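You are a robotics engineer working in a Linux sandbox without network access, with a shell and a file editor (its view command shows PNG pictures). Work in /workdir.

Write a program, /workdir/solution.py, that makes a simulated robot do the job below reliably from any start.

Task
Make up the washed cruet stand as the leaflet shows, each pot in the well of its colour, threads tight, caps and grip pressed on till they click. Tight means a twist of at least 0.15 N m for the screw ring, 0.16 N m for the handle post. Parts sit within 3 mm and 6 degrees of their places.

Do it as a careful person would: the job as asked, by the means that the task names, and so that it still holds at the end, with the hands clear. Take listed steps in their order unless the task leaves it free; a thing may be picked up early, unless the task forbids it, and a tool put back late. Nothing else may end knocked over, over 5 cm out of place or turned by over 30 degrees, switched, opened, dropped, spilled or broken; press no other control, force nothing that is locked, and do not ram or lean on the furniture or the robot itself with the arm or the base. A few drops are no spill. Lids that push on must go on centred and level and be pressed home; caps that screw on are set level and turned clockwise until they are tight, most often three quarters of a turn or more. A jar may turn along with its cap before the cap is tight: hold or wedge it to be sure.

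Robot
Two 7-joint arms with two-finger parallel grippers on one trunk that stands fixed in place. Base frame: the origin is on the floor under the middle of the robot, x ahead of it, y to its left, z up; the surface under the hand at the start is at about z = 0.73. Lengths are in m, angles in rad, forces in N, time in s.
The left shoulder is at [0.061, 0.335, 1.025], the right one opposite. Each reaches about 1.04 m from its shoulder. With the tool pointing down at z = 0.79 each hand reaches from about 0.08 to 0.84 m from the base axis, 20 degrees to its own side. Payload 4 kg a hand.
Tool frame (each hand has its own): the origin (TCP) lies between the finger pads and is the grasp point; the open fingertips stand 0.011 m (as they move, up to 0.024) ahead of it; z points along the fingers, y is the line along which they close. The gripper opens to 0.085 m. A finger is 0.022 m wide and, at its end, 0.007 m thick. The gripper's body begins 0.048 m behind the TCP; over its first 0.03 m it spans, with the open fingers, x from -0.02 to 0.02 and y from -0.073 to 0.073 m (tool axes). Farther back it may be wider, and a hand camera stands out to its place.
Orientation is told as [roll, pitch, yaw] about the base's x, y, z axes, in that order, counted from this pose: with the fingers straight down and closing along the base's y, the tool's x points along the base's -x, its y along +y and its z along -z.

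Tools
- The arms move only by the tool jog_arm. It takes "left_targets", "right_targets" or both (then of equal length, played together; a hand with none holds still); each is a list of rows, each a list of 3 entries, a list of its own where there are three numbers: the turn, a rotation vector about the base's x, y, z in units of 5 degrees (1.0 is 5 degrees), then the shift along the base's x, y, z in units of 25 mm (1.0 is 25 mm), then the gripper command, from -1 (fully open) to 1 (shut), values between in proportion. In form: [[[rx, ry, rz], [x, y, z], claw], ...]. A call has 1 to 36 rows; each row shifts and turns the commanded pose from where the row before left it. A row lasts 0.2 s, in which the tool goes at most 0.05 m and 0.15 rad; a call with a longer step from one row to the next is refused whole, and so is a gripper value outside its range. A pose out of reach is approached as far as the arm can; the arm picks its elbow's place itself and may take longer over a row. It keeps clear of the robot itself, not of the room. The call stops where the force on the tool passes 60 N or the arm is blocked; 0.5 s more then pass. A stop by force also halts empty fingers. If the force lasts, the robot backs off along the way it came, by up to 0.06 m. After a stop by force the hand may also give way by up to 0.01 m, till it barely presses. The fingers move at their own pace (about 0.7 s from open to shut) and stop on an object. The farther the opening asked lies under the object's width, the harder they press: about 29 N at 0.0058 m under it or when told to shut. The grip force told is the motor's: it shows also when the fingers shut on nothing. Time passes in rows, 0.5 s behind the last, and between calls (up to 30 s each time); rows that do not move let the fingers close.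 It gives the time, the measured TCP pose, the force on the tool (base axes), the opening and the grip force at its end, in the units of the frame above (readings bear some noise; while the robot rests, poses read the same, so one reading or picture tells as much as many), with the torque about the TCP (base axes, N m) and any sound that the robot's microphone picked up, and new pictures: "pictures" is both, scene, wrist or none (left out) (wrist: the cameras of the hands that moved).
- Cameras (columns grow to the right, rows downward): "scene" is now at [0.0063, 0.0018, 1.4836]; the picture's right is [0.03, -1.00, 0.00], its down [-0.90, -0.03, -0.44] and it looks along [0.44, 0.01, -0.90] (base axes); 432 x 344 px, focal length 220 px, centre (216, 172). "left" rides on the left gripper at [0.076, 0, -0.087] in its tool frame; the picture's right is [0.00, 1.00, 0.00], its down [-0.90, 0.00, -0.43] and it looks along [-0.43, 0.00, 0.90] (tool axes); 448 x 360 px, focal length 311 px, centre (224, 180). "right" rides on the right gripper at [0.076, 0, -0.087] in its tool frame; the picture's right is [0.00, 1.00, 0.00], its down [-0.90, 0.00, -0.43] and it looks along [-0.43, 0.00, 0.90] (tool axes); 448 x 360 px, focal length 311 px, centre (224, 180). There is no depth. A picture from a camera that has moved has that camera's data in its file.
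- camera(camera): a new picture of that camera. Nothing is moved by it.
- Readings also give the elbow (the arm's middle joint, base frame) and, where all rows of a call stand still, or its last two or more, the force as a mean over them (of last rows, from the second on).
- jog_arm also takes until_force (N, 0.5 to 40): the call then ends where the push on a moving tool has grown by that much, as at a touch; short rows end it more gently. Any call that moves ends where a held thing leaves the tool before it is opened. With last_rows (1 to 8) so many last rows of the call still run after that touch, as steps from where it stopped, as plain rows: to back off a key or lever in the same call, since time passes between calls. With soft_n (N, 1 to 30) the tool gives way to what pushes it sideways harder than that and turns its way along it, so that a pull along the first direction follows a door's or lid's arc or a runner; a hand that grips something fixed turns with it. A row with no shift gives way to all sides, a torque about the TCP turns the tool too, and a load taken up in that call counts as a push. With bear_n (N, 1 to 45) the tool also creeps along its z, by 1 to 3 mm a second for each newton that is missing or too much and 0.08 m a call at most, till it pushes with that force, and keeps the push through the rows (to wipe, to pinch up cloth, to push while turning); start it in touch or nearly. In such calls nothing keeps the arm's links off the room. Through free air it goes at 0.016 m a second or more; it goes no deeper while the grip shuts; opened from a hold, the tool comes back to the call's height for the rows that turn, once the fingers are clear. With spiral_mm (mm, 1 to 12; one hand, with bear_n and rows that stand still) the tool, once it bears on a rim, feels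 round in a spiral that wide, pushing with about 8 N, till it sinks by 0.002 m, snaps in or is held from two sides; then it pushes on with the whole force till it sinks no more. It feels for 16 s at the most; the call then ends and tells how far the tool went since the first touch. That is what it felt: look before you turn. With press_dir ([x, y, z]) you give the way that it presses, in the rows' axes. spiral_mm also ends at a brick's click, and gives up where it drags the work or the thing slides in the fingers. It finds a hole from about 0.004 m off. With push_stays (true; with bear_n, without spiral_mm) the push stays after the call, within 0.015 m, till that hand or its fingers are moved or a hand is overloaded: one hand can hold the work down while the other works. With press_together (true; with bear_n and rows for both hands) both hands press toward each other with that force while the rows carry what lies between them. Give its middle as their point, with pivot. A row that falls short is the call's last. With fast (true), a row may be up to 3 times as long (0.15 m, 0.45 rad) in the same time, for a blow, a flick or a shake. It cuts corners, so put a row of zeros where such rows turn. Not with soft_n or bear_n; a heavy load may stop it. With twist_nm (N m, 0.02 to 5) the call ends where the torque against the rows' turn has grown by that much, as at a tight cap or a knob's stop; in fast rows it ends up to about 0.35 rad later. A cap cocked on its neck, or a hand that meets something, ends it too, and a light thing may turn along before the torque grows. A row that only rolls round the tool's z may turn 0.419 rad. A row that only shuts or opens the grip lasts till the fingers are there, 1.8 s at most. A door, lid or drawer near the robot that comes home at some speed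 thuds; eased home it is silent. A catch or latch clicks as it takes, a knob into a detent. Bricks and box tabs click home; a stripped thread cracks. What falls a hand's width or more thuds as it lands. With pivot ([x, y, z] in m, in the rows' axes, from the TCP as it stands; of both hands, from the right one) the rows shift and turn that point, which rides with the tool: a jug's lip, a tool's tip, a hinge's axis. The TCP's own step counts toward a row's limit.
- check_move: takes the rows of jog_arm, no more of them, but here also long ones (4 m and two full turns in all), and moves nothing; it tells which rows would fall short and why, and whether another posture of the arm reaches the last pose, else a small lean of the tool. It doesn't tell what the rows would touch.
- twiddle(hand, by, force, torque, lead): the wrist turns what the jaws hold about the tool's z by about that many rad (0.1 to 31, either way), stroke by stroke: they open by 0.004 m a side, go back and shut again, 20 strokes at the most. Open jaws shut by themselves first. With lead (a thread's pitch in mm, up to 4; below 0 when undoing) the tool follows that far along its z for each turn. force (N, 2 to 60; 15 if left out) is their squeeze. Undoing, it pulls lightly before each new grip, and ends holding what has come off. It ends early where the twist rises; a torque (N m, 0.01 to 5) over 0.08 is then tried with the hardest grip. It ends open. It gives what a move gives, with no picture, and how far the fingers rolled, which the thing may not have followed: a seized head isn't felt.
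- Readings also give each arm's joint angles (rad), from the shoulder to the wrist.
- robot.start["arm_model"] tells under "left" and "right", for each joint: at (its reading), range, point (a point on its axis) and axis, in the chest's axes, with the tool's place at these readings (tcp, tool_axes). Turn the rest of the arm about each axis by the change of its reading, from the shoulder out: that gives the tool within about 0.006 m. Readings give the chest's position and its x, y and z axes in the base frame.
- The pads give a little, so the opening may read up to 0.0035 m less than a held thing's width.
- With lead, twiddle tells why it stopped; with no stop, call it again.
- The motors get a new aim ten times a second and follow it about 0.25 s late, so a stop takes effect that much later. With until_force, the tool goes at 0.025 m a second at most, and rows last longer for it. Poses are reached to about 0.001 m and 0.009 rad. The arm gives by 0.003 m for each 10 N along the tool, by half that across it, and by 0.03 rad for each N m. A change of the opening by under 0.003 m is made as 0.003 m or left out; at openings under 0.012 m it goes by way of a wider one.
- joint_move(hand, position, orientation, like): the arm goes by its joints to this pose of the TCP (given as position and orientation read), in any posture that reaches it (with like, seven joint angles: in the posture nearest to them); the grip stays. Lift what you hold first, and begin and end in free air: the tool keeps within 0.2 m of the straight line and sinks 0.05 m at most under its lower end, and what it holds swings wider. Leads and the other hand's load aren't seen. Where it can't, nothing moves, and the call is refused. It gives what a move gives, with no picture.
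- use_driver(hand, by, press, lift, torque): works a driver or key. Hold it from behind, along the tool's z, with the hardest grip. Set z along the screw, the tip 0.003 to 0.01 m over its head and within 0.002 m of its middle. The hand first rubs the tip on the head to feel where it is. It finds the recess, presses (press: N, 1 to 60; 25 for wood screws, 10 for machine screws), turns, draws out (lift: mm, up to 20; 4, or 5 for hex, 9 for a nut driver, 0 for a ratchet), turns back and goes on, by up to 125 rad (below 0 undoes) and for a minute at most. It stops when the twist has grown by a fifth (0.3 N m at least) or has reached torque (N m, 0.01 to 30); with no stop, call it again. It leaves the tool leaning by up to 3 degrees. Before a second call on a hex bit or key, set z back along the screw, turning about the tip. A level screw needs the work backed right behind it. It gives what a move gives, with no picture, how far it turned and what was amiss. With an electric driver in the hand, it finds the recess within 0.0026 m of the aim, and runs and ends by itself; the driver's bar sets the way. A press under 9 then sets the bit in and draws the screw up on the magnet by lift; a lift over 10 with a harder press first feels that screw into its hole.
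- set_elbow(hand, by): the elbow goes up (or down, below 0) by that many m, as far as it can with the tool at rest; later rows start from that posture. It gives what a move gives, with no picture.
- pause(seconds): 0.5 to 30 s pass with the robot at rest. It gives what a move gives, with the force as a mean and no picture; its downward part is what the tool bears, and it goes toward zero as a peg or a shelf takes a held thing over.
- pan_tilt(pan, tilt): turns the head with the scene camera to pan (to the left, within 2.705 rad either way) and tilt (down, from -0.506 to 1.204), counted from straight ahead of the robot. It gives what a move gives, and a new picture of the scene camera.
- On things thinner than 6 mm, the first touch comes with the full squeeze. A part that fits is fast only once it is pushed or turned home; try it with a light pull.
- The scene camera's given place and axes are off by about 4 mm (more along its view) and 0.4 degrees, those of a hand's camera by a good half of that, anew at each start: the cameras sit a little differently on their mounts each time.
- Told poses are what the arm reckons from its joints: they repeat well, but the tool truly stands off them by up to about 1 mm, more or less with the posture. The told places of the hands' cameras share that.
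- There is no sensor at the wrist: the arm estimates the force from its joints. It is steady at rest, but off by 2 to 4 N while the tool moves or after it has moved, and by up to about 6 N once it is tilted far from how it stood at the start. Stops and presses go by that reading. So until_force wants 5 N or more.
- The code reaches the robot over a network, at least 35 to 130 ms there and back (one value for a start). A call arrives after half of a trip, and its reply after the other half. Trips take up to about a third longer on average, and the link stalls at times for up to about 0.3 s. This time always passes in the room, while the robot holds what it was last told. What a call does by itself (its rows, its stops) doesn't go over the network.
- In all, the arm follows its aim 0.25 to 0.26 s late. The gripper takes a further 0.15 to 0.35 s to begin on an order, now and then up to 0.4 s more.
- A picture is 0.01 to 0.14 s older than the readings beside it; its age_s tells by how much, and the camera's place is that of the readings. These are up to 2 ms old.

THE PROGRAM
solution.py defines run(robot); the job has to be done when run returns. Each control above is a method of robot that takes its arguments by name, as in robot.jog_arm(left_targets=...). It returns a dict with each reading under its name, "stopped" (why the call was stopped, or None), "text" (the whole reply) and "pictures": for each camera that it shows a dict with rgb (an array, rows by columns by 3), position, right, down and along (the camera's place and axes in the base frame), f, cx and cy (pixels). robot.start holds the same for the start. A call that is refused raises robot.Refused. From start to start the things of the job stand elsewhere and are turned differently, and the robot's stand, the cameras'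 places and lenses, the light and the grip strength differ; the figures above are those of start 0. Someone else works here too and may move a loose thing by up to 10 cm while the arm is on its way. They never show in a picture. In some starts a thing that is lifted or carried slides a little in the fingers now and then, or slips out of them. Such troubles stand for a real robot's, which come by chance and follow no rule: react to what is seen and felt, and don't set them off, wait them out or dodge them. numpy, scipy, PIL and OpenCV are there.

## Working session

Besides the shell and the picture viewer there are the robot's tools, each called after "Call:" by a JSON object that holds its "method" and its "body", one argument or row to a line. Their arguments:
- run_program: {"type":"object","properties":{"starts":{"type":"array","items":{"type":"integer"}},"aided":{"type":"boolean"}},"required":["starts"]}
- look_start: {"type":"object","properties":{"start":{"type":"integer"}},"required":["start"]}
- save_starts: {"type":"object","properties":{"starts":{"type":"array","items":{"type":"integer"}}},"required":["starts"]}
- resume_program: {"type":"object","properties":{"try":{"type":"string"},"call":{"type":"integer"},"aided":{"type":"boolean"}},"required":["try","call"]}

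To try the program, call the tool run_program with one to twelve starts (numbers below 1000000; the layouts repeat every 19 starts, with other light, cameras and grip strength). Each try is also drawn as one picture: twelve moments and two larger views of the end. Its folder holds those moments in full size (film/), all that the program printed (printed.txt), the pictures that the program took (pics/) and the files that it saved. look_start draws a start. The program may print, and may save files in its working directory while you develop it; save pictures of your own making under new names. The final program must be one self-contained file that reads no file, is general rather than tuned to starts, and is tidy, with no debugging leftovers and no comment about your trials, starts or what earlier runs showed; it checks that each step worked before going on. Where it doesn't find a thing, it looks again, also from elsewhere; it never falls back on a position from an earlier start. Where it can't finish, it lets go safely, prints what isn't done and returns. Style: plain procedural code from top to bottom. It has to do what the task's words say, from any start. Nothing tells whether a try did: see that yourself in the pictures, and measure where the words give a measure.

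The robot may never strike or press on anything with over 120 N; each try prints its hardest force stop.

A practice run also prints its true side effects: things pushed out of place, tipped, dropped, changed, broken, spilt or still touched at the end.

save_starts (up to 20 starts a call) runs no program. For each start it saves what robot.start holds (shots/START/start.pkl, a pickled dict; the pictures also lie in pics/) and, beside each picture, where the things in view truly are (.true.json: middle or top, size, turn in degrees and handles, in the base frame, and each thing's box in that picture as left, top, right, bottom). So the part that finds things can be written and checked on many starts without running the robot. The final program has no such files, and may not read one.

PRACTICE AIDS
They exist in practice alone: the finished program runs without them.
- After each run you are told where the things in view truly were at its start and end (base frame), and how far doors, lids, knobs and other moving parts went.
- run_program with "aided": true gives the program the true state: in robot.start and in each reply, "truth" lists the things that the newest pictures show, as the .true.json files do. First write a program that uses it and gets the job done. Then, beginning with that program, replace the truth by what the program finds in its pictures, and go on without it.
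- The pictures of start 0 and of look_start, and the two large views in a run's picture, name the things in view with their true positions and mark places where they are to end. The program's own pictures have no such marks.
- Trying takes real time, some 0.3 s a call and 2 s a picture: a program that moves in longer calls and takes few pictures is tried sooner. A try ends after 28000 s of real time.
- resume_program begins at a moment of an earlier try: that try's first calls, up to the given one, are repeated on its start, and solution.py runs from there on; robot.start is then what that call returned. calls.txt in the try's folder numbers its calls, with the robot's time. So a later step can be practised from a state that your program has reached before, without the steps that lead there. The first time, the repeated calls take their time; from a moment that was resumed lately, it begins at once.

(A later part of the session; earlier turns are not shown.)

```bash
cd /workdir && cat dev/src/50_edges* dev/src/55_find*
```

```text
# ---------------------------------------------------------------------------------------------
# Laying models on pictures. A model's edges are arrays (points, tangents, weights).
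# ---------------------------------------------------------------------------------------------

def make_view(picture, camera, opening=None):
    """Prepares a picture: the direction and strength of its edges, and where the fingers are."""
    image = cv2.GaussianBlur(picture['rgb'].astype(np.float32), (0, 0), 0.9)
    gx, gy = cv2.Sobel(image, -1, 1, 0) / 8, cv2.Sobel(image, -1, 0, 1) / 8
    xx, yy, xy = (gx * gx).sum(axis=2), (gy * gy).sum(axis=2), (gx * gy).sum(axis=2)
    free = np.zeros(xx.shape, np.float32)
    free[2:-2, 2:-2] = 1
    centre = np.array([picture['cx'], picture['cy']]) - 0.5
    if opening is not None:
        axes = np.array([(0, 1, 0), (-LENS_ALONG[2], 0, LENS_ALONG[0]), LENS_ALONG])
        for block in finger_blocks(opening):
            q = (block - LENS) @ axes.T
            blot(free, centre + picture['f'] * q[:, :2] / q[:, 2:], 3)
    energy = xx + yy + 12 + 3 * np.median((xx + yy)[free > 0])
    field = np.dstack([(xx - yy) / energy, 2 * xy / energy, np.ones_like(free)]) * free[..., None]
    told = np.array(picture['position']), np.array([picture[k] for k in ('right', 'down', 'along')])
    across = np.arctan2(2 * xy, xx - yy) / 2
    across, pixels = np.dstack([np.cos(across), np.sin(across)]), np.dstack(np.indices(xx.shape)[::-1])
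    crest = (energy > sample(energy, pixels + across)) & (energy >= sample(energy, pixels - across))
    lines = np.dstack([3.4 * field[..., :2] * crest[..., None], free])
    return Thing(camera=camera, image=image, field=field, free=free, told=told,
                           soft=cv2.GaussianBlur(lines, (0, 0), 1.4), eye=told[0], axes=told[1],
                           f=picture['f'], centre=centre, board=None)


def finger_blocks(opening):
    """Corners of the blocks that the fingers fill in their camera's picture (tool frame)."""
    half, tip = opening / 2, tip_reach(opening)
    pad = [(x, half + y, tip - z) for x in (-0.011, 0.011)
           for y, z in ((0, 0), (0.0075, 0), (0.014, 0.009), (0.015, 0.04), (0, 0.038))]
    link = [(x, half + y, tip - z) for x in (-0.018, 0.018)
            for y, z in ((0.002, 0.04), (0.012, 0.03), (0.035, 0.042), (0.05, 0.065),
                         (-0.002 - half / 4, 0.07))]
    return [np.array(block) * [1, side, 1] for block in (pad, link) for side in (1, -1)]


def blot(mask, pixels, margin):
    """Clears the hull of some pixels, and a margin round it."""
    hull = cv2.convexHull(np.round(np.clip(pixels, -5000, 5000)).astype(np.int32))
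    cv2.fillConvexPoly(mask, hull, 0)
    cv2.polylines(mask, [hull], True, 0, 2 * margin)


def remount(view, mount):
    """Corrects a view by its camera's shift and turn on the mount (in the camera's axes)."""
    view.eye = view.told[0] + mount[:3] @ view.told[1]
    view.axes = turn(mount[3:]).T @ view.told[1]


def project(view, points):
    q = (points - view.eye) @ view.axes.T
    return view.centre + view.f * q[..., :2] / np.maximum(q[..., 2:], 0.01)


def sample(image, pixels):
    """An image's values at an array of pixels; 0 outside it."""
    shape = pixels.shape[:-1] + image.shape[2:]
    if not pixels.size:
        return np.zeros(shape)
    rows = pixels.astype(np.float32).reshape(len(pixels), -1, 2)
    return cv2.remap(image, rows, None, cv2.INTER_LINEAR).reshape(shape)


@lru_cache(maxsize=None)
def solid(shape):
    """A profile filled in at 4 pixels to the mm, a little shrunk."""
    filled = np.zeros((700, 160), np.uint8)
    cv2.fillPoly(filled, [np.round(np.array(PROFILES[shape]) * 4).astype(np.int32) + [0, 8]], 1)
    return cv2.erode(filled, np.ones((3, 3)), borderType=cv2.BORDER_REPLICATE)


@lru_cache(maxsize=None)
def outline(shape, polar, away):
    """A shape's edges in its own frame, as seen from an eye in its x-z plane."""
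    profile = np.array(PROFILES[shape], float)
    eye = 1000 * (HEIGHT[shape] / 2 * UP + away * turn_y(polar) @ UP)
    sides = np.diff(profile, axis=0)
    lengths, sides = np.hypot(*sides.T), unit(sides)
    marks = []
    for (r, z), before, after in zip(profile[1:], sides, sides[1:]):
        a = np.linspace(0, 2 * np.pi, max(8, int(np.pi * r)), endpoint=False)
        faces = [dz * (eye[0] * np.cos(a) - r) - dr * (eye[2] - z) > 0
                 for dr, dz in (before, after)]
        rim = (faces[0] != faces[1]) & (before[0] * after[1] > before[1] * after[0])
        crease = faces[0] & faces[1] & (before @ after < 0.8)
        marks += [(r, z, t, -np.sin(t), np.cos(t), 0, w)
                  for t, w in zip(a, rim + 0.6 * crease) if w > 0]
    for (r, z), (dr, dz), length in zip(profile, sides, lengths):
        if dz > 0.05 and abs(dz * r + dr * (eye[2] - z)) < dz * eye[0]:
            a = np.arccos((dz * r + dr * (eye[2] - z)) / (dz * eye[0]))
            marks += [(r + dr * s, z + dz * s, t, dr * np.cos(t), dr * np.sin(t), dz, 1)
                      for t in (a, -a) for s in np.arange(1, length, 2)]
    marks = np.array(marks)
    r, z, a = marks[:, :3].T
    points, tangents = np.c_[r * np.cos(a), r * np.sin(a), z], marks[:, 3:6]
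    sight = unit(eye - points)
    rays = points[:, None] + sight[:, None] * np.arange(1.0, 80, 1.5)[:, None]
    inside = sample(solid(shape), 4 * np.dstack([np.hypot(rays[..., 0], rays[..., 1]),
                                                 rays[..., 2] + 2]))
    weights = marks[:, 6] * np.linalg.norm(np.cross(sight, tangents), axis=1)
    shows = ~inside.any(axis=1)
    return points[shows] / 1000, tangents[shows], weights[shows]


def round_edges(thing, view):
    to_eye = view.eye - thing.foot - thing.axis * HEIGHT[thing.shape] / 2
    x = unit(to_eye - thing.axis * (thing.axis @ to_eye) + 1e-7)
    frame = np.array([x, np.cross(thing.axis, x), thing.axis])
    polar = (np.floor(angle_between(unit(to_eye), thing.axis) / 0.06) + 0.5) * 0.06
    away = 1.5 ** np.round(np.log(np.linalg.norm(to_eye)) / np.log(1.5))
    points, tangents, weights = outline(thing.shape, min(polar, 3.1), away)
    return thing.foot + points @ frame, tangents @ frame, weights


def joined(edges):
    return tuple(np.concatenate(arrays) for arrays in zip(*edges))


def frame_edges(corners, slab, spacing):
    """The sides of a closed frame, given by its corners about a slab's foot."""
    corners = slab.foot + np.array(corners) @ turn_z(slab.yaw).T
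    edges = []
    for a, b in zip(corners, np.roll(corners, -1, axis=0)):
        points = np.linspace(a, b, int(np.linalg.norm(b - a) / spacing) + 2)[1:-1]
        edges.append((points, np.tile(unit(b - a), (len(points), 1)), np.ones(len(points))))
    return joined(edges)


def unhidden(edges, view, things):
    """Those of the edges that none of the things stands in front of."""
    points = edges[0]
    shows = sample(view.free, project(view, points)) > 0.9
    for thing in things:
        start, way = points - thing.foot, view.eye - points
        height, rise = start @ thing.axis, way @ thing.axis + 1e-9
        start, way = start - np.outer(height, thing.axis), way - np.outer(rise, thing.axis)
        nearest = -(start * way).sum(axis=1) / ((way * way).sum(axis=1) + 1e-12)
        for r, lo, hi in drums(thing.shape):
            ends = np.clip(np.sort([(lo - height) / rise, (hi - height) / rise], axis=0), 0.015, 1)
            passing = start + way * np.clip(nearest, *ends)[:, None]
            shows &= (ends[0] == ends[1]) | ((passing ** 2).sum(axis=1) > (r + 0.001) ** 2)
    return tuple(a[shows] for a in edges)


def normals(view, points, tangents):
    """Pixels of edge points, the edges' normals there, and those in the edge field's terms."""
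    pixels = project(view, points)
    t = unit(project(view, points + 1e-4 * tangents) - pixels)
    n = np.c_[t[:, 1], -t[:, 0]]
    return pixels, n, np.c_[n[:, 0] ** 2 - n[:, 1] ** 2, 2 * n[:, 0] * n[:, 1]]


def scan(view, edges, shifts):
    """How well the edges match the picture at each of many shifts."""
    points, tangents, weights = edges
    if not len(points):
        return np.zeros(len(shifts))
    pattern = np.c_[normals(view, points, tangents)[2], np.full(len(points), -0.25)]
    q = ((points - view.eye) @ view.axes.T).astype(np.float32)
    s = (shifts @ view.axes.T).astype(np.float32)
    scale = np.float32(view.f) / np.maximum(s[:, 2:] + q[:, 2], np.float32(0.01))
    u, v = [(s[:, k:k + 1] + q[:, k]) * scale + np.float32(view.centre[k]) for k in (0, 1)]
    found = cv2.remap(view.soft, u, v, cv2.INTER_NEAREST).reshape(len(shifts), -1)
    return found @ (pattern * weights[:, None]).astype(np.float32).ravel()


def grid(half_x, half_y, step):
    x, y = [step * np.arange(-int(h / step), int(h / step) + 1) for h in (half_x, half_y)]
    return np.array([(a, b, 0) for a in x for b in y])


def edge_offsets(view, points, tangents, reach):
    """Looks across each edge point for the picture's edge. Gives how many pixels off it lies,
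    how clear it is, and how the point's pixel goes across the edge per metre of shift."""
    pixels, n, pattern = normals(view, points, tangents)
    steps = np.arange(-reach - 1, reach + 1.1, 0.5)
    line = pixels[:, None] + n[:, None] * steps[:, None]
    values = sample(view.image, line)
    slope = np.linalg.norm(values[:, 2:] - values[:, :-2], axis=2)
    clear = np.maximum(0, (sample(view.field, line[:, 2:-2])[..., :2] * pattern[:, None]).sum(2))
    a, b, c = slope[:, :-2], slope[:, 1:-1], slope[:, 2:]
    clear *= (b >= a) & (b > c)
    offsets = steps[2:-2] + 0.25 * np.clip((a - c) / np.minimum(a - 2 * b + c, -1e-6), -1, 1)
    best = np.arange(len(points)), np.argmax(
        clear * b ** 0.3 * np.exp(-(steps[2:-2] / reach) ** 2), axis=1)
    q = (points - view.eye) @ view.axes.T
    pull = np.c_[n, -(n * q[:, :2]).sum(axis=1) / q[:, 2]] @ view.axes * view.f / q[:, 2:]
    return offsets[best], clear[best], pull


def robust_step(rows, offsets, weights, spread, sofar, reach):
    """One step of a fit that keeps near its start by the given spreads and heeds no outliers."""
    step = np.zeros(len(spread))
    for softness in (reach, reach / 2, reach / 3):
        w = weights / (1 + ((offsets - rows @ step) / softness) ** 2) / 2
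        step = np.linalg.solve(rows.T @ (rows * w[:, None]) + np.diag(spread ** -2.0),
                               rows.T @ (w * offsets) - sofar / spread ** 2)
    return step


def matched_share(view, pull, matched, weights):
    """The share of edges that are matched, heeding most the direction that is matched worst."""
    n = unit(pull @ view.axes[:2].T)
    by_direction = np.linalg.solve((n.T * weights) @ n + 0.3 * np.eye(2), (n.T * matched) @ n)
    return (matched.sum() / weights.sum() + np.linalg.eigvals(by_direction).real.min()) / 2


def align(sights, pivot, spread, reaches):
    """The shift and the turn about the pivot that lay edges on their pictures; sights are pairs
    of a view and edges. Also gives the share of the edges that is matched, and their weight."""
    move, spread = np.zeros(6), np.array(spread) + 1e-7
    sights = [(view, edges) for view, edges in sights if len(edges[0]) > 3]
    if not sights:
        return move, 0.0, 0.0
    for reach in reaches + (None,):
        R, found = turn(move[3:]), []
        for view, (points, tangents, weights) in sights:
            arms = (points - pivot) @ R.T
            offsets, clear, pull = edge_offsets(view, pivot + move[:3] + arms, tangents @ R.T,
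                                                reach or 2)
            found.append((np.c_[pull, np.cross(arms, pull)], offsets, clear * weights))
        if reach:
            move += robust_step(*joined(found), spread, move, reach)
    totals = np.array([edges[2].sum() for _, edges in sights])
    shares = [matched_share(view, rows[:, :3], clear * np.exp(-(offsets / 1.4) ** 2), edges[2])
              for (view, edges), (rows, offsets, clear) in zip(sights, found)]
    return move, shares @ totals / totals.sum(), totals.sum()

# ---------------------------------------------------------------------------------------------
# Finding the board, the leaflet and the tray
# ---------------------------------------------------------------------------------------------

def rectangle(half, z):
    return [(sx * half[0], sy * half[1], z) for sx, sy in ((1, 1), (-1, 1), (-1, -1), (1, -1))]


def board_edges(board, view):
    return frame_edges(rectangle(BOARD_HALF, BOARD_Z - TABLE_Z), board, 0.015)


def leaflet_corners():
    return [(LEAFLET_LEAN * k, side * LEAFLET_HALF, LEAFLET_HEIGHT * k)
            for k, side in ((0, 1), (0, -1), (1, -1), (1, 1))]


def leaflet_edges(leaflet, view):
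    return frame_edges(leaflet_corners(), leaflet, 0.012)


def tray_edges(tray, view):
    """The rims of the wells, and the plate's upper edges where they stand out from the board."""
    plate = frame_edges(rectangle(TRAY_HALF, TRAY_TOP), tray, 0.004)
    away = (np.cross(plate[1], UP) * (view.eye - plate[0])).sum(axis=1) < 0
    points, tangents, weights = joined([round_edges(well, view) for well in wells_of(tray)])
    top = points[:, 2] > tray.foot[2] + WELL_RIM - 0.001
    return joined([tuple(a[away] for a in plate), (points[top], tangents[top], weights[top])])


def thinned(edges, count):
    every = max(1, len(edges[0]) // count)
    return edges[0][::every], edges[1][::every], every * edges[2][::every]


def search_slab(views, edges_of, middle, shifts, yaws):
    """The place and yaw at which a flat thing's edges match the views best."""
    best = None
    for yaw in yaws:
        slab = Thing(foot=middle, yaw=yaw)
        scores = sum(scan(view, thinned(edges_of(slab, view), 120), shifts) for view in views)
        if best is None or scores.max() > best[0]:
            best = scores.max(), Thing(foot=middle + shifts[scores.argmax()], yaw=yaw)
    return best[1]


def fit_slab(slab, views, edges_of, things=(), reaches=(4, 3, 2, 2)):
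    """Refines a flat thing's place and yaw; gives the share of its edges that are matched."""
    sights = [(view, unhidden(edges_of(slab, view), view, things)) for view in views]
    move, share, weight = align(sights, slab.foot, [0.01, 0.01, 0, 0, 0, 0.05], reaches)
    slab.foot, slab.yaw = slab.foot + move[:3], slab.yaw + move[5]
    return share * min(1.0, weight / 100)


def search_board(view):
    """The board is the patch of its size that is warmer in colour than the table round it."""
    warmth = np.log((view.image[..., 0] + 6) / (view.image[..., 2] + 6))
    middle = Thing(foot=np.array([0.52, 0.03, TABLE_Z]), yaw=0.0)
    points, tangents, _ = frame_edges(rectangle(BOARD_HALF, 0.004), middle, 0.04)
    shifts, inward = grid(0.25, 0.4, 0.008), 0.012 * np.cross(UP, tangents)
    inner, outer = [sample(warmth, project(view, shifts[:, None] + points + side * inward))
                    for side in (1, -1)]
    scores = np.clip(inner - outer, -0.2, 0.2).sum(axis=1)
    return search_slab([view], board_edges, middle.foot + shifts[scores.argmax()],
                       grid(0.012, 0.03, 0.003), np.linspace(-0.12, 0.12, 13))


def find_furniture(job, view):
    """Board, leaflet and tray in the head's picture; gives the poorest of their matches."""
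    job.board = search_board(view)
    job.leaflet = search_slab([view], leaflet_edges, job.board.foot + [0.25, 0, 0],
                              grid(0.12, 0.3, 0.006), np.linspace(-0.4, 0.4, 21))
    job.tray = search_slab([view], tray_edges, np.array([*job.board.foot[:2], BOARD_Z]),
                           grid(0.15, 0.33, 0.006), np.arange(80) * np.pi / 40)
    return min(fit_slab(job.board, [view], board_edges), fit_slab(job.tray, [view], tray_edges),
               fit_slab(job.leaflet, [view], leaflet_edges))


def calibrate(job, views):
    """Fits the tray and the hand cameras' places on their mounts to views from several sides."""
    spread = np.array([0.002] * 3 + [0.004] * 3)
    spread = np.r_[spread, spread, 0.02, 0.02, 0.0007, 0.05, np.full(3 * len(views), 0.0003)]
    fitted, start = np.zeros(len(spread)), copy_of(job.tray)
    for reach in (6, 5, 4, 3, 2, 2, 2):
        found = []
        for k, view in enumerate(views):
            points, tangents, weights = unhidden(tray_edges(job.tray, view), view, [])
            if len(points) < 20:
                continue
            points = points + fitted[16 + 3 * k:19 + 3 * k] + fitted[14] * UP
            offsets, clear, pull = edge_offsets(view, points, tangents, reach)
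            rows, mount = np.zeros((len(points), len(spread))), 6 * HANDS.index(view.camera)
            rows[:, mount:mount + 3] = -pull @ view.axes.T
            rows[:, mount + 3:mount + 6] = -np.cross(points - view.eye, pull) @ view.axes.T
            rows[:, 12:15] = rows[:, 16 + 3 * k:19 + 3 * k] = pull
            rows[:, 15] = np.cross(points - job.tray.foot, pull)[:, 2]
            found.append((rows, offsets, clear * weights))
        fitted += robust_step(*joined(found), spread, fitted, reach)
        job.tray.foot, job.tray.yaw = start.foot + [*fitted[12:14], 0], start.yaw + fitted[15]
        job.mounts = dict(zip(HANDS, fitted[:12].reshape(2, 6)))
        for view in views:
            remount(view, job.mounts[view.camera])
```

```bash
cd /workdir && cat dev/src/57_parts* dev/src/60_look*
```

```text
# ---------------------------------------------------------------------------------------------
# Finding the parts. A part has a shape, a colour, a foot and an axis.
# ---------------------------------------------------------------------------------------------

LEVEL = 0.12  # a part that leans less than this stands upright


@lru_cache(maxsize=None)
def balance_point(shape):
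    """The height of a shape's centre of mass over its foot."""
    filled = solid(shape) @ (np.arange(160) + 0.5)
    return (filled @ np.arange(len(filled)) / filled.sum() - 8) / 4000


@lru_cache(maxsize=None)
def rests(shape):
    """The angles from upright at which a shape lies still on level ground."""
    profile = np.array(PROFILES[shape], np.float32)
    hull = cv2.convexHull(np.vstack([profile, profile * np.float32([-1, 1])]))[:, 0]
    centre, angles = np.array([0, 1000 * balance_point(shape)]), []
    for a, b in zip(hull, np.roll(hull, -1, axis=0)):
        if (a + b)[0] >= 0 and (centre - a) @ unit(b - a) > 1 and (centre - b) @ unit(a - b) > 1:
            angles.append(float(np.arccos(np.clip(unit(b - a)[0], -1, 1))))
    return sorted(angles)


def middle_of(part):
    return part.foot + part.axis * HEIGHT[part.shape] / 2


def tilt_of(part):
    return angle_between(part.axis, UP)


def ground_under(job, points):
    local = np.abs((points - job.board.foot) @ turn_z(job.board.yaw))[..., :2]
    return np.where((local < BOARD_HALF).all(axis=-1), BOARD_Z, TABLE_Z)


def laid(shape, centre, polar, azimuth):
    """A shape that rests on the level of a point, with its middle over that point."""
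    axis = turn_z(azimuth) @ turn_y(polar) @ UP
    lowest = min(z * np.cos(polar) - r * np.sin(polar) for r, z in PROFILES[shape]) / 1000
    foot = centre - (axis - axis[2] * UP) * HEIGHT[shape] / 2 - lowest * UP
    return Thing(shape=shape, foot=foot, axis=axis)


def sees(view, points):
    """Which of the points lie in the picture, clear of the fingers."""
    return sample(view.free, project(view, points)) > 0.9


def views_of(views, point, most=4):
    """The nearest views in which the surroundings of a point show."""
    about = point + grid(0.012, 0.012, 0.012)
    showing = [view for view in views if sees(view, about).mean() > 0.6]
    return sorted(showing, key=lambda view: distance(view.eye, point))[:most]


def tones(view, pixels):
    """Median log red/green, blue/green and brightness at some pixels."""
    r, g, b = np.median(np.log(sample(view.image, pixels) + 6), axis=0)
    return np.array([r - g, b - g, (r + g + b) / 3])


def colour_fits(job, part, views):
    """For each colour, how well it suits what the views show of a part (0 at best)."""
    found = []
    for view in views:
        if view.board is None:
            points = job.board.foot + (BOARD_Z - TABLE_Z) * UP + grid(0.16, 0.44, 0.02)
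            points = points[sees(view, points) & (slab_gap(job.tray, TRAY_HALF, 1, points) > 0.02)]
            view.board = tones(view, project(view, points)) if len(points) > 5 else np.nan
        points = unhidden(round_edges(part, view), view, [])[0]
        if len(points) > 5 and np.isfinite(view.board).all():
            pixels = project(view, 0.72 * points + 0.28 * points.mean(axis=0))
            found.append(tones(view, pixels) - view.board)
    seen = np.median(found, axis=0) if found else None
    return {colour: -np.log1p((((seen - mean) / spread) ** 2).sum() / 4) if found else 0.0
            for colour, (mean, spread) in COLOURS.items()}


def fit_part(part, views, others=(), level=False, reaches=(4, 3, 2)):
    """Refines a part's pose. Notes the share of its edges that are matched, and a score that
    grows with their length."""
    for stage in (reaches[:-1], reaches[-1:]):
        sights = [(view, unhidden(round_edges(part, view), view, others)) for view in views]
        spread = [0.005, 0.005] + ([0.0005, 0, 0, 0] if level else [0.004, 0.15, 0.15, 0.15])
        pivot = middle_of(part)
        move, share, weight = align(sights, pivot, spread, stage)
        part.foot = pivot + move[:3] + turn(move[3:]) @ (part.foot - pivot)
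        part.axis = turn(move[3:]) @ part.axis
    part.share = share * min(1.0, weight / 15)
    part.score = (part.share - 0.25) * np.sqrt(weight / len(views))
    return part


def busy_spots(job, views, centre, half, height, known):
    """Spots of an area over which the views show bent edges that nothing known explains."""
    points = np.array([*centre[:2], BOARD_Z + height]) + grid(*half, 0.005)
    total, count = np.zeros(len(points)), np.zeros(len(points))
    bulks = [job.tray.foot + np.array(rectangle(TRAY_HALF, 0) + rectangle(TRAY_HALF, WELL_RIM))
             @ turn_z(job.tray.yaw).T,
             job.leaflet.foot + np.array(leaflet_corners()) @ turn_z(job.leaflet.yaw).T]
    bulks += [skin(part) for part in known]
    for view in views:
        unexplained = view.free.copy()
        for corners in bulks:
            blot(unexplained, project(view, corners), 4)
        field = view.field[..., :2] * unexplained[..., None]
        field *= np.clip(3 * np.linalg.norm(field, axis=2) - 0.8, 0, 1)[..., None]
        size = 0.01 * view.f / (view.eye[2] - BOARD_Z)
        blurred = cv2.GaussianBlur(np.dstack([field, np.linalg.norm(field, axis=2)]), (0, 0), size)
        bent = size * (blurred[..., 2] - np.linalg.norm(blurred[..., :2], axis=2))
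        pixels = project(view, points)
        shows = sample(cv2.GaussianBlur(unexplained, (0, 0), size / 2), pixels) > 0.6
        total += shows * np.log(sample(bent, pixels) + 0.1)
        count += shows
    busy = (np.exp(total / np.maximum(count, 1)) - 0.1) * (count > 0)
    busy = busy.reshape(len(np.unique(points[:, 0])), -1)
    peaks = ((busy == cv2.dilate(busy, np.ones((9, 9)))) & (busy > 0.35)).ravel()
    return points[peaks][np.argsort(-busy.ravel()[peaks])] + (0.012 - height) * UP


def guesses(job, views, spot, shape, polars):
    """A shape's pose near a spot that suits the views best, for each of some angles from upright."""
    found = []
    for polar in polars:
        lying = 0.8 < polar < 3
        reach = 0.015 + min(HEIGHT[shape], 0.1) * (0.45 if polar == 0 or lying else 0.2)
        shifts = grid(reach, reach, 0.003)
        if not 0 < polar < 0.8:
            shifts[:, 2] = ground_under(job, spot + shifts) - TABLE_Z
        count = int(max(14, 300 * HEIGHT[shape])) if lying else 8 if 0 < polar < 3 else 1
        tried = [laid(shape, np.array([*spot[:2], TABLE_Z]), polar, 2 * np.pi * k / count)
                 for k in range(count)]
        for part in tried:
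            edges = [thinned(round_edges(part, view), 40) for view in views]
            scores = sum(scan(view, e, shifts) for view, e in zip(views, edges))
            part.score = scores.max() / np.sqrt(len(views) * sum(e[2].sum() for e in edges))
            part.foot = part.foot + shifts[scores.argmax()]
        found.append(max(tried, key=lambda part: part.score))
    return found


def kind_of(part):
    return part.shape, part.colour


def loose(job):
    """The parts that are neither in a hand nor in their places."""
    return [part for part in job.parts if part.step is None and part not in job.held.values()]


def weigh(job, guess, views, kinds, others, level):
    """Fits a guessed part to the views and gives it in each colour that its shape comes in."""
    part = Thing(shape=guess.shape, foot=guess.foot, axis=guess.axis, views=views, level=level)
    fit_part(part, views, others, level)
    if not level and tilt_of(part) < LEVEL:
        under = np.r_[middle_of(part)[:2], ground_under(job, middle_of(part))]
        return weigh(job, laid(part.shape, under, 0.0, 0.0), views, kinds, others, True)
    points = skin(part)
    afloat = abs(ground_gap(job, points).min())
    if min(abs(tilt_of(part) - polar) for polar in rests(part.shape)) > 0.2:
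        propped = np.ptp(ground_under(job, points)) > 0 or any(
            part_gap(other, points).min() < 0.004 for other in others)
        part.score -= 0.0 if propped or slab_gap(job.tray, TRAY_HALF, 1, points).min() < 0.004 else 1.5
    part.score -= np.interp(tilt_of(part), [0, 0.01, 2.3, 2.8], [0, 0.5, 0.6, 1.2])
    part.score -= min(1.0, 150 * max(0, afloat - 0.003))
    fits = colour_fits(job, part, views)
    return [copy_of(part, colour=colour, score=part.score + 0.7 * fits[colour])
            for shape, colour in kinds if shape == part.shape]


def explain(job, views, spot, kinds, others):
    """The ways in which a part of one of the kinds could be what the views show at a spot."""
    views = views_of(views, spot)
    if not views:
        return []
    fits = colour_fits(job, Thing(shape='sifter', foot=spot - 0.006 * UP, axis=UP), views)
    liking = {shape: max(fits[c] for s, c in kinds if s == shape) for shape, _ in kinds}

    def best_of(guessed, count):
        return sorted(guessed, key=lambda part: -part.score - 0.5 * liking[part.shape])[:count]

    standing = best_of([guesses(job, views, spot, shape, [0.0])[0] for shape in liking], 5)
    found = [o for part in standing for o in weigh(job, part, views, kinds, others, True)]
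    best = max(found, key=lambda part: part.score)
    inland = slab_gap(job.board, BOARD_HALF, 1, best.foot[None])[0] < -0.012
    if best.share < (0.55 if inland else 0.8):
        toppled = [part for shape in liking if liking[shape] > max(fits.values()) - 1.2
                   for part in guesses(job, views, spot, shape, [0.35, 0.65] + rests(shape)[1:])]
        found += [o for part in standing[:2] + best_of(toppled, 6)
                  for o in weigh(job, part, views, kinds, others, False)]
    return found


def overlap(a, b):
    return distance(a.foot, b.foot) < 0.2 and any(
        part_gap(one, middle_of(other)[None])[0] < 0.004 or part_gap(one, skin(other)).min() < -0.005
        for one, other in ((a, b), (b, a)))


def still_there(job, part, views):
    trial = fit_part(copy_of(part), views, located(job, [part]), level=True)
    return trial.share > 0.2 and distance(trial.foot, part.foot) < 0.004


def assign(options, needs, known):
    """Gives the best options to the parts that are astray; needs holds the score each must have."""
    chosen = {}
    for option in sorted(options, key=lambda option: -option.score):
        ways = {part: 0.0 if part.foot is None else distance(part.foot, option.foot)
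                for part in needs if part not in chosen and kind_of(part) == kind_of(option)
                and option.score > needs[part]}
        if ways and min(ways.values()) < 0.16 and not any(
                overlap(option, other) for other in known + list(chosen.values())):
            chosen[min(ways, key=ways.get)] = option
    return chosen


def take_stock(job, views, centre, half):
    """Checks the loose parts against new views, and looks in an area for those that are astray.
    Gives the parts that have left their places and were not found."""
    needs, gone = {}, []
    for part in loose(job):
        showing = [] if part.foot is None else views_of(views, middle_of(part))
        if showing and still_there(job, part, showing):
            part.views = views_of(part.views + showing, middle_of(part))
        else:
            needs[part] = 0.5 if showing or part.foot is None else 2.0
            gone += [part] if showing else []
    known, kinds = located(job, gone), sorted({kind_of(part) for part in needs})
    options, tried, chosen = [], [], {}
    for height in (0.012, 0.012, 0.088, 0.055, 0.03, 0.012) if needs else ():
        sure = {part: option for part, option in chosen.items() if option.score > 1.5}
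        if height > 0.012 and not any(HEIGHT[part.shape] > height for part in needs
                                      if needs[part] < 1 and part not in sure):
            continue
        sure = known + list(sure.values())
        spots = [spot for spot in busy_spots(job, views, centre, half, height, sure)[:40]
                 if all(distance(spot, other) > 0.01 for other in tried)]
        tried += spots
        options = [option if option.score > 1.5 else
                   weigh(job, option, option.views, [kind_of(option)], sure, option.level)[0]
                   for option in options
                   if option.score > 1.5 or option.score > 0.2 and not any(
                       overlap(option, other) for other in sure)]
        options += [option for spot in spots for option in explain(job, views, spot, kinds, sure)]
        chosen = assign(options, needs, known)
    for part, option in chosen.items():
        vars(part).update(vars(option))
    return [part for part in gone if part not in chosen]


def settle(job, part):
    """Works out afresh, from the nearest views of a part, what it is and how it lies."""
    others, kinds = located(job, [part]), sorted({kind_of(other) for other in loose(job)})
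    spot = np.array([*middle_of(part)[:2], BOARD_Z + 0.012])
    options = explain(job, part.views, spot, kinds, others)
    options += weigh(job, part, part.views, kinds, others, tilt_of(part) < 0.01)
    best = max((option for option in options if overlap(option, part)), default=None,
               key=lambda option: option.score + 0.3 * (kind_of(option) == kind_of(part)))
    if best is not None and kind_of(best) == kind_of(part) and best.score > 0.2:
        vars(part).update(vars(best))
        return
    lose(part)
    if best is not None and best.score > 1.0:
        vars(min((other for other in loose(job) if kind_of(other) == kind_of(best)),
                 key=lambda other: other.score)).update(vars(best))
    raise Trouble('the %s is not where it was taken to be' % part.shape)


def lose(part, near=None):
    part.last_seen = part.foot if near is None else near
    part.foot, part.views, part.score = None, [], 0.0


# ---------------------------------------------------------------------------------------------
# Looking
# ---------------------------------------------------------------------------------------------

def view_of(job, hand, point, heading, height=0.0, lean=0.0):
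    """A hand's view of a point from a little way off, looking in about the given direction."""
    arm, most = job.arms[hand], 0.45 if lean else 2.3
    park(job, other_hand(hand))
    inward = bearing(arm, point) + np.pi
    yaw = inward + np.clip(wrap(heading - inward), -most, most)
    p = np.array([*point[:2], height]) + turn_z(yaw) @ [0.2 * lean - 0.045, 0, 0]
    p[0], R = max(p[0], 0.27), tool_axes(yaw, lean)
    while leaflet_gap(job.leaflet, hand_at(*cruising(job, hand, p, R), FULL_OPEN)).min() < 0.03:
        p[0] -= 0.02
    if job.claw[hand] < FULL_OPEN:
        move(job, hand, way_up(job, hand) + [FULL_OPEN])
    return travel(job, hand, p, R, look=True)


def survey_views(job, variant):
    """Each hand goes along its half of the board and back, looking the way it goes."""
    views, rng = [], np.random.default_rng(variant)
    for hand, side in zip(HANDS, (1, -1)):
        for x, y, heading in ((-0.04, 0.50, -1.6), (0.04, 0.32, -1.6), (-0.04, 0.10, -1.6),
                              (0.0, 0.02, np.pi), (0.03, 0.0, 1.7), (-0.04, 0.22, 1.6),
                              (0.04, 0.42, 1.6)):
            x, y, heading = (x, y, heading) + (variant > 0) * rng.uniform(-1, 1, 3) * (0.1, 0.1, 0.7)
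            views.append(view_of(job, hand, job.board.foot + [x, side * y, 0], side * heading, 0.98))
    return views


def take_stock_of_table(job, views):
    for part in take_stock(job, views, job.board.foot + [0.06, 0, 0], (0.25, 0.68)):
        lose(part)


def first_look(job):
    """Finds the furniture with the head's camera, and then everything with those of the hands."""
    for hand in HANDS:
        park(job, hand)
    for variant, (pan, tilt) in enumerate(((0.0, 1.05), (0.25, 0.95), (-0.25, 1.15))):
        picture = ask(job, 'pan_tilt', pan=pan, tilt=tilt)['pictures']['scene']
        if find_furniture(job, make_view(picture, 'scene')) < 0.3:
            continue
        views, rough = survey_views(job, variant), job.tray
        job.tray = search_slab(views, tray_edges, rough.foot, grid(0.03, 0.03, 0.002),
                               rough.yaw + np.linspace(-0.04, 0.04, 5))
        calibrate(job, views)
        if fit_slab(job.tray, views, tray_edges) < 0.4:
            continue
        job.board = search_slab(views, board_edges, job.board.foot, grid(0.045, 0.03, 0.002),
                                job.board.yaw + np.linspace(-0.05, 0.05, 13))
        job.leaflet.foot = job.leaflet.foot + job.tray.foot - rough.foot
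        fit_slab(job.board, views, board_edges)
        fit_slab(job.leaflet, views, leaflet_edges, reaches=(12, 8, 5, 3))
        take_stock_of_table(job, views)
        return
    raise Trouble('the board with the tray and the leaflet was not found')


def nearer_hand(job, point):
    return min(HANDS, key=lambda hand: abs(distance(job.arms[hand].shoulder[:2], point[:2]) - 0.45)
               + 0.08 * is_parked(job, hand))


def look_round(job, point):
    """Views of a point from two sides; the tool leans out toward one that is far away."""
    hand = nearer_hand(job, point)
    arm = job.arms[hand]
    side = 1 if job.now[hand + '_joint angles'][6] * arm.senses[6] < 0 else -1
    lean = 0.85 if distance(arm.shoulder[:2], point[:2]) > 0.76 else 0.0
    return [view_of(job, hand, point, bearing(arm, point) + np.pi + side * by, lean=lean)
            for by in (1.1, -1.1)]


def check_on(job, part, views):
    """Takes stock round a part that is to be picked up, and refines its pose."""
    if part in take_stock(job, views, middle_of(part), (0.15, 0.15)):
        lose(part)
        raise Trouble('the %s has been moved' % part.shape)
    settle(job, part)


def search(job, place):
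    """Takes stock round a place or, if none is given, all over the board."""
    if place is not None:
        take_stock(job, look_round(job, place), place, (0.2, 0.24))
    else:
        job.surveys += 1
        views = survey_views(job, job.surveys)
        follow_tray(job, views)
        take_stock_of_table(job, views)


def find_part(job, step):
    """A loose part for a step. One that is lost is sought where it was, and then in turn over the
    board and on the table behind it."""
    parts = [part for part in loose(job) if kind_of(part) == (step.shape, step.colour)]
    places = [part.last_seen for part in parts if part.last_seen is not None][:1] + [None]
    for x in (0.88, 0.93):
        places += [np.array([x, job.board.foot[1] + y, TABLE_Z]) for y in (0.46, -0.46)] + [None]
    while places and all(part.foot is None for part in parts):
        search(job, places.pop(0))
    seat = on_tray(job.tray, step.spot)
    return min((part for part in parts if part.foot is not None), default=None,
               key=lambda part: distance(part.foot, seat) + tilt_of(part))


def seated(job):
    return [part for part in job.parts if part.step is not None]


def follow_tray(job, views):
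    """Refits the tray, with what stands in it, to new views; gives whether it was found."""
    def stand_edges(tray, view):
        parts = [Thing(shape=part.shape, foot=on_tray(tray, part.step.spot, part.step.height),
                       axis=UP) for part in seated(job)]
        edges = [unhidden(tray_edges(tray, view), view, parts + located(job, seated(job)))]
        for part in parts:
            points, tangents, weights = unhidden(round_edges(part, view), view,
                                                 [other for other in parts if other is not part])
            edges.append((points, tangents, 0.3 * weights))
        return joined(edges)

    tray = copy_of(job.tray)
    share = fit_slab(tray, views, stand_edges)
    if share < 0.4:
        moved = search_slab(views, stand_edges, tray.foot, grid(0.13, 0.13, 0.003),
                            tray.yaw + np.linspace(-0.6, 0.6, 41))
        tray, share = max((tray, share), (moved, fit_slab(moved, views, stand_edges)),
                          key=lambda found: found[1])
    if share < 0.25:
        return False
    job.tray = tray
    for part in seated(job):
        part.foot = on_tray(tray, part.step.spot, part.step.height)
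    return True


def squared(axis):
    """A held part's axis (tool frame) as the fingers set it: along their pads, or across them."""
    return unit(axis * ([1, 0, 1] if abs(axis[1]) < 0.7 else [0, 1, 0]))


def fit_in_hand(job, hand, view):
    """Refits a held part's pose between the fingers, where it may have slid or swung, and then
    blots it out of the view. Gives whether it showed there."""
    part, (p, R) = job.held[hand], pose(job, hand)
    inside, fits = copy_of(view, eye=(view.eye - p) @ R, axes=view.axes @ R), []
    for slide, swing in [(0.0, 0.0)] + [(0.014, swing) for swing in (0.0, -0.15, 0.15, -0.3, 0.3)]:
        held = Thing(shape=part.shape, foot=turn_y(swing) @ part.grip_foot,
                     axis=turn_y(swing) @ part.grip_axis)
        edges = unhidden(round_edges(held, inside), inside, [])
        slides = grid(slide, slide, 0.001)[:, [0, 2, 1]]
        scores = scan(inside, edges, slides) / (edges[2].sum() + 1)
        held.foot = held.foot + slides[np.argmax(scores - 15 * np.linalg.norm(slides, axis=1))]
        spread = [0.001, 0.0004, 0.0006 if slide else 0.0002, 0.003, 0.05 if swing else 0.01, 0]
        for reaches in ((4, 3), (2, 2)):
            edges, pivot = unhidden(round_edges(held, inside), inside, []), middle_of(held)
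            step, share, _ = align([(inside, edges)], pivot, spread, reaches)
            held.foot = pivot + step[:3] + turn(step[3:]) @ (held.foot - pivot)
            held.axis = turn(step[3:]) @ held.axis
        fits.append((share - 0.07 * (slide > 0) - 0.05 * (swing != 0), held))
    share, held = max(fits, key=lambda fit: fit[0])
    if share > 0.2:
        part.grip_foot, part.grip_axis = held.foot, squared(held.axis)
    blot(view.free, project(inside, part_points(part.shape, part.grip_foot, part.grip_axis)), 4)
    view.soft *= view.free[..., None]
    return share > 0.2
```

```bash
cd /workdir && cat dev/src/30_clear* dev/src/40_motion*
```

```text
# ---------------------------------------------------------------------------------------------
# Room for the hand
# ---------------------------------------------------------------------------------------------

def tip_reach(opening):
    """How far the fingertips stand ahead of the TCP."""
    return np.sqrt(0.0572 ** 2 - (opening / 2 - 0.0062) ** 2) - 0.0334


@lru_cache(maxsize=None)
def hand_points(opening_mm):
    """Points on the skin of the fingers, the gripper, the camera and the wrist (tool frame)."""
    half, tip = opening_mm / 2, 1000 * tip_reach(opening_mm / 1000)
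    edge = np.array([(half, tip, 11), (half + 7, tip, 11), (half + 14, tip - 8, 11),
                     (half + 15, tip - 36, 11), (half + 28, tip - 41, 17),
                     (half + 33, tip - 50, 19), (63 + half / 4, -68 - half / 2, 19),
                     (38, -100, 20)])
    points = []
    for a, b in zip(edge, edge[1:]):
        for y, z, x in np.linspace(a, b, int(np.hypot(*(b - a)[:2]) / 8) + 2)[:-1]:
            points += [(sx * x, sy * y, z) for sx in (-1, -0.5, 0, 0.5, 1) for sy in (-1, 1)]
    points += [(x, y, z) for x in (-20, 0, 20) for y in range(-36, 37, 12) for z in (-46, -68, -90)]
    points += [(x, 0, -44) for x in range(-20, 21, 5)]
    points += [(r * np.cos(a), r * np.sin(a), z) for a in np.arange(16) * np.pi / 8
               for r, z in ((38, -102), (38, -125), (39, -150), (41, -180), (45, -215),
                            (48, -250), (50, -290), (50, -330))]
    points += [(x, y, z) for y in (-20, -7, 7, 20)
               for x, z in ((65, -95), (77, -89), (88, -85), (93, -96), (98, -107), (76, -116),
                            (52, -110), (-55, -87), (-55, -107), (-55, -127))]
    return np.array(points) / 1000


@lru_cache(maxsize=None)
def drums(shape):
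    """A part's bulk as a stack of (radius, bottom, top)."""
    p = np.array(PROFILES[shape]) / 1000
    return [(max(a[0], b[0]), a[1], b[1]) for a, b in zip(p, p[1:]) if b[1] > a[1]]


def gap(outward):
    """Distance to a convex body, from how far a point lies outside each pair of its faces."""
    outward = np.array(outward)
    return np.linalg.norm(np.maximum(outward, 0), axis=0) + np.minimum(outward.max(axis=0), 0)


def part_gap(part, points):
    d = points - part.foot
    along = d @ part.axis
    across = np.linalg.norm(d - along[:, None] * part.axis, axis=1)
    return np.min([gap([across - r, np.maximum(lo - along, along - hi)])
                   for r, lo, hi in drums(part.shape)], axis=0)


def slab_gap(slab, half, top, points):
    """Distance to a block that stands on the table, given its place and yaw."""
    local = np.abs((points - slab.foot) @ turn_z(slab.yaw))[:, :2] - half
    return gap([local[:, 0], local[:, 1], points[:, 2] - top])


def leaflet_gap(leaflet, points):
    """The leaflet leans back from its lower edge; the space behind it is kept free."""
    local = (points - leaflet.foot) @ turn_z(leaflet.yaw)
    before = local @ unit(np.array([-LEAFLET_HEIGHT, 0, LEAFLET_LEAN]))
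    return gap([before, np.abs(local[:, 1]) - LEAFLET_HALF, local[:, 2] - LEAFLET_HEIGHT])


def ground_gap(job, points):
    return np.minimum(points[:, 2] - TABLE_Z, slab_gap(job.board, BOARD_HALF, BOARD_Z, points))


def on_tray(tray, spot, height=0.0):
    return tray.foot + turn_z(tray.yaw) @ np.array([*SPOTS[spot], height])


def wells_of(tray):
    return [Thing(shape=spot, foot=on_tray(tray, spot), axis=UP) for spot in SPOTS]


def located(job, but=()):
    """The parts whose places on the table or the tray are known."""
    return [part for part in job.parts if part.foot is not None and part not in but]


def room(job, points, but=()):
    """The least distance from the points to the tray, the leaflet and the parts."""
    least = min(slab_gap(job.tray, TRAY_HALF, BOARD_Z + TRAY_TOP, points).min(),
                leaflet_gap(job.leaflet, points).min() - 0.012)
    for part in located(job, but) + wells_of(job.tray):
        near = points[((points - part.foot) ** 2).sum(axis=1) < (HEIGHT[part.shape] + 0.06) ** 2]
        if len(near):
            least = min(least, part_gap(part, near).min())
    return least


def hand_at(p, R, opening):
    return p + hand_points(int(round(opening * 1000))) @ R.T


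def part_points(shape, foot, axis):
    """Points on a part's skin."""
    ring = np.array([(np.cos(a), np.sin(a), 0) for a in np.arange(12) * np.pi / 6])
    local = [r * ring + z * UP for r, lo, hi in drums(shape)
             for z in np.linspace(lo, hi, int((hi - lo) / 0.015) + 2)]
    return foot + np.vstack(local) @ turn_onto(UP, unit(axis + [1e-6, 0, 0])).T


def skin(part):
    return part_points(part.shape, part.foot, part.axis)


# ---------------------------------------------------------------------------------------------
# Moving. A way is a list of tool poses, a row apart; a number in it sets the fingers' opening.
# ---------------------------------------------------------------------------------------------

def ask(job, tool, **arguments):
    reply = getattr(job.robot, tool)(**arguments)
    if 'left_position' in reply:
        job.now = reply
    job.snapped |= 'snap' in reply['text']
    return reply


def pose(job, hand):
    """The measured pose of a tool."""
    R = Rotation.from_euler('xyz', job.now[hand + '_orientation']).as_matrix() @ TOOL_DOWN
    return np.array(job.now[hand + '_position']), R


def opening_of(job, hand):
    return job.now[hand + '_gripper_width']


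def straight(start, p, R=None, step=0.043):
    """The straight way from one pose to another."""
    shift = p - start[0]
    spin = np.zeros(3) if R is None else turn_vector(R @ start[1].T)
    n = int(max(1, np.ceil(np.linalg.norm(shift) / step), np.ceil(np.linalg.norm(spin) / 0.14)))
    return [(start[0] + shift * k / n, turn(spin * k / n) @ start[1]) for k in range(1, n + 1)]


def swung(start, centre, angle, step=0.14):
    """The way on which a pose swings about the upright through a point."""
    n = int(abs(angle) / step) + 1
    return [(centre + turn_z(a) @ (start[0] - centre), turn_z(a) @ start[1])
            for a in angle * np.arange(1, n + 1) / n]


def follow_aim(job, hand, goal, reply, force):
    """Keeps the program's idea of the commanded pose in step with the robot's."""
    p, R = pose(job, hand)
    off, spin = p - goal[0], turn_vector(R @ goal[1].T)
    if hand + ' hand out of reach' in reply['text'] or np.linalg.norm(spin) > 0.03:
        job.aim[hand] = (p - GIVE * force * UP, R)
    elif force or reply['stopped']:
        job.aim[hand] = (np.r_[goal[0][:2] if np.hypot(*off[:2]) < 0.002 else p[:2],
                               p[2] - GIVE * force], goal[1])
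    else:
        job.aim[hand] = (p - 0.8 * np.clip(off, -0.0005, 0.0005), turn(0.2 * spin) @ goal[1])


def jog(job, hand, way, **options):
    """Takes a tool along a way; ends at the first stop."""
    while True:
        batch, way = way[:36], way[36:]
        rows, (p0, R0) = [], job.aim[hand]
        for item in batch:
            if np.isscalar(item):
                job.claw[hand], item = min(item, FULL_OPEN), (p0, R0)
            p, R = within_reach(job.arms[hand], *item), item[1]
            rows.append([(turn_vector(R @ R0.T) / np.radians(5)).tolist(),
                         ((p - p0) / 0.025).tolist(), float(1 - 2 * job.claw[hand] / FULL_OPEN)])
            p0, R0 = p, R
        wanted = {k: v for k, v in options.items() if k != 'pictures' or not way}
        reply = ask(job, 'jog_arm', **{hand + '_targets': rows}, **wanted)
        follow_aim(job, hand, (p0, R0), reply, options.get('bear_n', 0))
        if reply['stopped'] or not way:
            return reply
        if not np.isscalar(way[0]):
            way = straight(job.aim[hand], *way[0], step=0.048) + way[1:]


def move(job, hand, way, look=False):
    """Goes a way that should be free; gives the hand's view from its end if that is asked for."""
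    reply = jog(job, hand, way + way[-1:] * bool(look), pictures='wrist' if look else 'none')
    if reply['stopped']:
        raise Trouble('the %s hand was stopped: %s' % (hand, reply['stopped']))
    if look:
        view = make_view(reply['pictures'][hand], hand, opening_of(job, hand))
        remount(view, job.mounts[hand])
        return view


def joint_go(job, hand, p, R):
    """Goes by the joints to a pose, into the posture with the elbow up; by rows if that fails."""
    try:
        reply = ask(job, 'joint_move', hand=hand, position=p.tolist(),
                    orientation=Rotation.from_matrix(R @ TOOL_DOWN).as_euler('xyz').tolist(),
                    like=posture(job.arms[hand], p, R).tolist())
    except job.robot.Refused:
        move(job, hand, sweep(job, hand, job.aim[hand], (p, R)))
        return
    job.aim[hand] = pose(job, hand) if reply['stopped'] else (p, R)
    if reply['stopped']:
        raise Trouble('the %s hand was stopped: %s' % (hand, reply['stopped']))


def cruising(job, hand, p, R):
    """The pose over p in which the hand and its load pass over everything on the board. A tool
    that leans is set straighter where the arm could not hold it so at that height."""
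    tops = [skin(part)[:, 2].max() for part in located(job)] + [BOARD_Z + HEIGHT['post']]
    arm, points, load, poses = job.arms[hand], hand_points(30), job.held[hand], []
    if load is not None:
        points = np.vstack([points, part_points(load.shape, load.grip_foot, load.grip_axis)])
    for share in np.linspace(0, 1, 6) if R[2, 2] > -0.999 else [0.0]:
        axes = turn(share * turn_vector(turn_onto(R[:, 2], -UP))) @ R
        high = np.array([p[0], p[1], max(p[2], max(tops) + 0.022 - (points @ axes[2]).min())])
        top = within_reach(arm, high + 0.04 * UP, axes)
        bend = abs(posture(arm, top, axes)[5]) + 0.12 - arm.limits[5]
        poses.append((share + 20 * distance(top[:2], high[:2]) + 50 * max(0.0, bend), high, axes))
    return min(poses, key=lambda found: found[0])[1:]


def way_up(job, hand):
    return straight(job.aim[hand], *cruising(job, hand, *job.aim[hand]))


def arrived(job, hand, p, R):
    here, axes = pose(job, hand)
    return distance(here, p) < 0.004 and np.linalg.norm(turn_vector(axes @ R.T)) < 0.05


def sweep(job, hand, start, goal):
    """The way from start to goal that turns the way round which the wrist's last joint allows."""
    arm = job.arms[hand]
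    total = goal[1] @ start[1].T
    yaw = np.arctan2(total[1, 0] - total[0, 1], total[0, 0] + total[1, 1])
    bearings = [bearing(arm, p - arm.links[2] * R[:, 2]) for p, R in (start, goal)]
    last = job.now[hand + '_joint angles'][6] * arm.senses[6]
    yaw += 2 * np.pi * np.round((last - yaw + wrap(bearings[1] - bearings[0])) / (2 * np.pi))
    rest, shift = turn_vector(turn_z(-yaw) @ total), goal[0] - start[0]
    n = int(max(1, np.ceil(np.linalg.norm(shift) / 0.043),
                np.ceil((abs(yaw) + np.linalg.norm(rest)) / 0.145)))
    return [(start[0] + shift * t, turn_z(yaw * t) @ turn(rest * t) @ start[1])
            for t in np.arange(1, n + 1) / n]


def travel(job, hand, p, R, look=False):
    """Up, over everything, and to the cruising height over a point."""
    arm, way, (p, R) = job.arms[hand], way_up(job, hand), cruising(job, hand, p, R)
    if max(way[-1][1][2, 2], R[2, 2]) < -0.9:
        view = move(job, hand, way + sweep(job, hand, way[-1], (p, R)), look)
        goal = within_reach(arm, p, R)
        drift = np.abs(posture(arm, goal, R) - job.now[hand + '_joint angles']).max()
        if arrived(job, hand, goal, R) and drift < 0.7:
            return view
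        way = [job.aim[hand]]
    move(job, hand, way + straight(way[-1], way[-1][0] + 0.04 * UP))
    joint_go(job, hand, within_reach(arm, p + 0.04 * UP, R), R)
    return move(job, hand, straight(job.aim[hand], p, R), look)


def come_down(job, hand, p, R, look=False):
    """Goes straight to a pose that has to be reached for the work to go on."""
    view = move(job, hand, straight(job.aim[hand], p, R), look)
    if not arrived(job, hand, within_reach(job.arms[hand], p, R), R):
        raise Trouble('the %s hand fell short' % hand)
    return view


def parking_place(job, hand):
    """Out at a hand's own side, clear of the other hand and of the head's view."""
    return np.array([0.33, np.sign(job.arms[hand].shoulder[1]) * 0.62, 1.03])


def is_parked(job, hand):
    return distance(job.aim[hand][0], parking_place(job, hand)) < 0.02


def park(job, hand):
    if not is_parked(job, hand):
        arm, p = job.arms[hand], parking_place(job, hand)
        last = job.now[hand + '_joint angles'][6] * arm.senses[6]
        travel(job, hand, p, tool_axes(bearing(arm, p) + np.pi - np.clip(last, -1.5, 1.5)))


def other_hand(hand):
    return HANDS[1 - HANDS.index(hand)]
```

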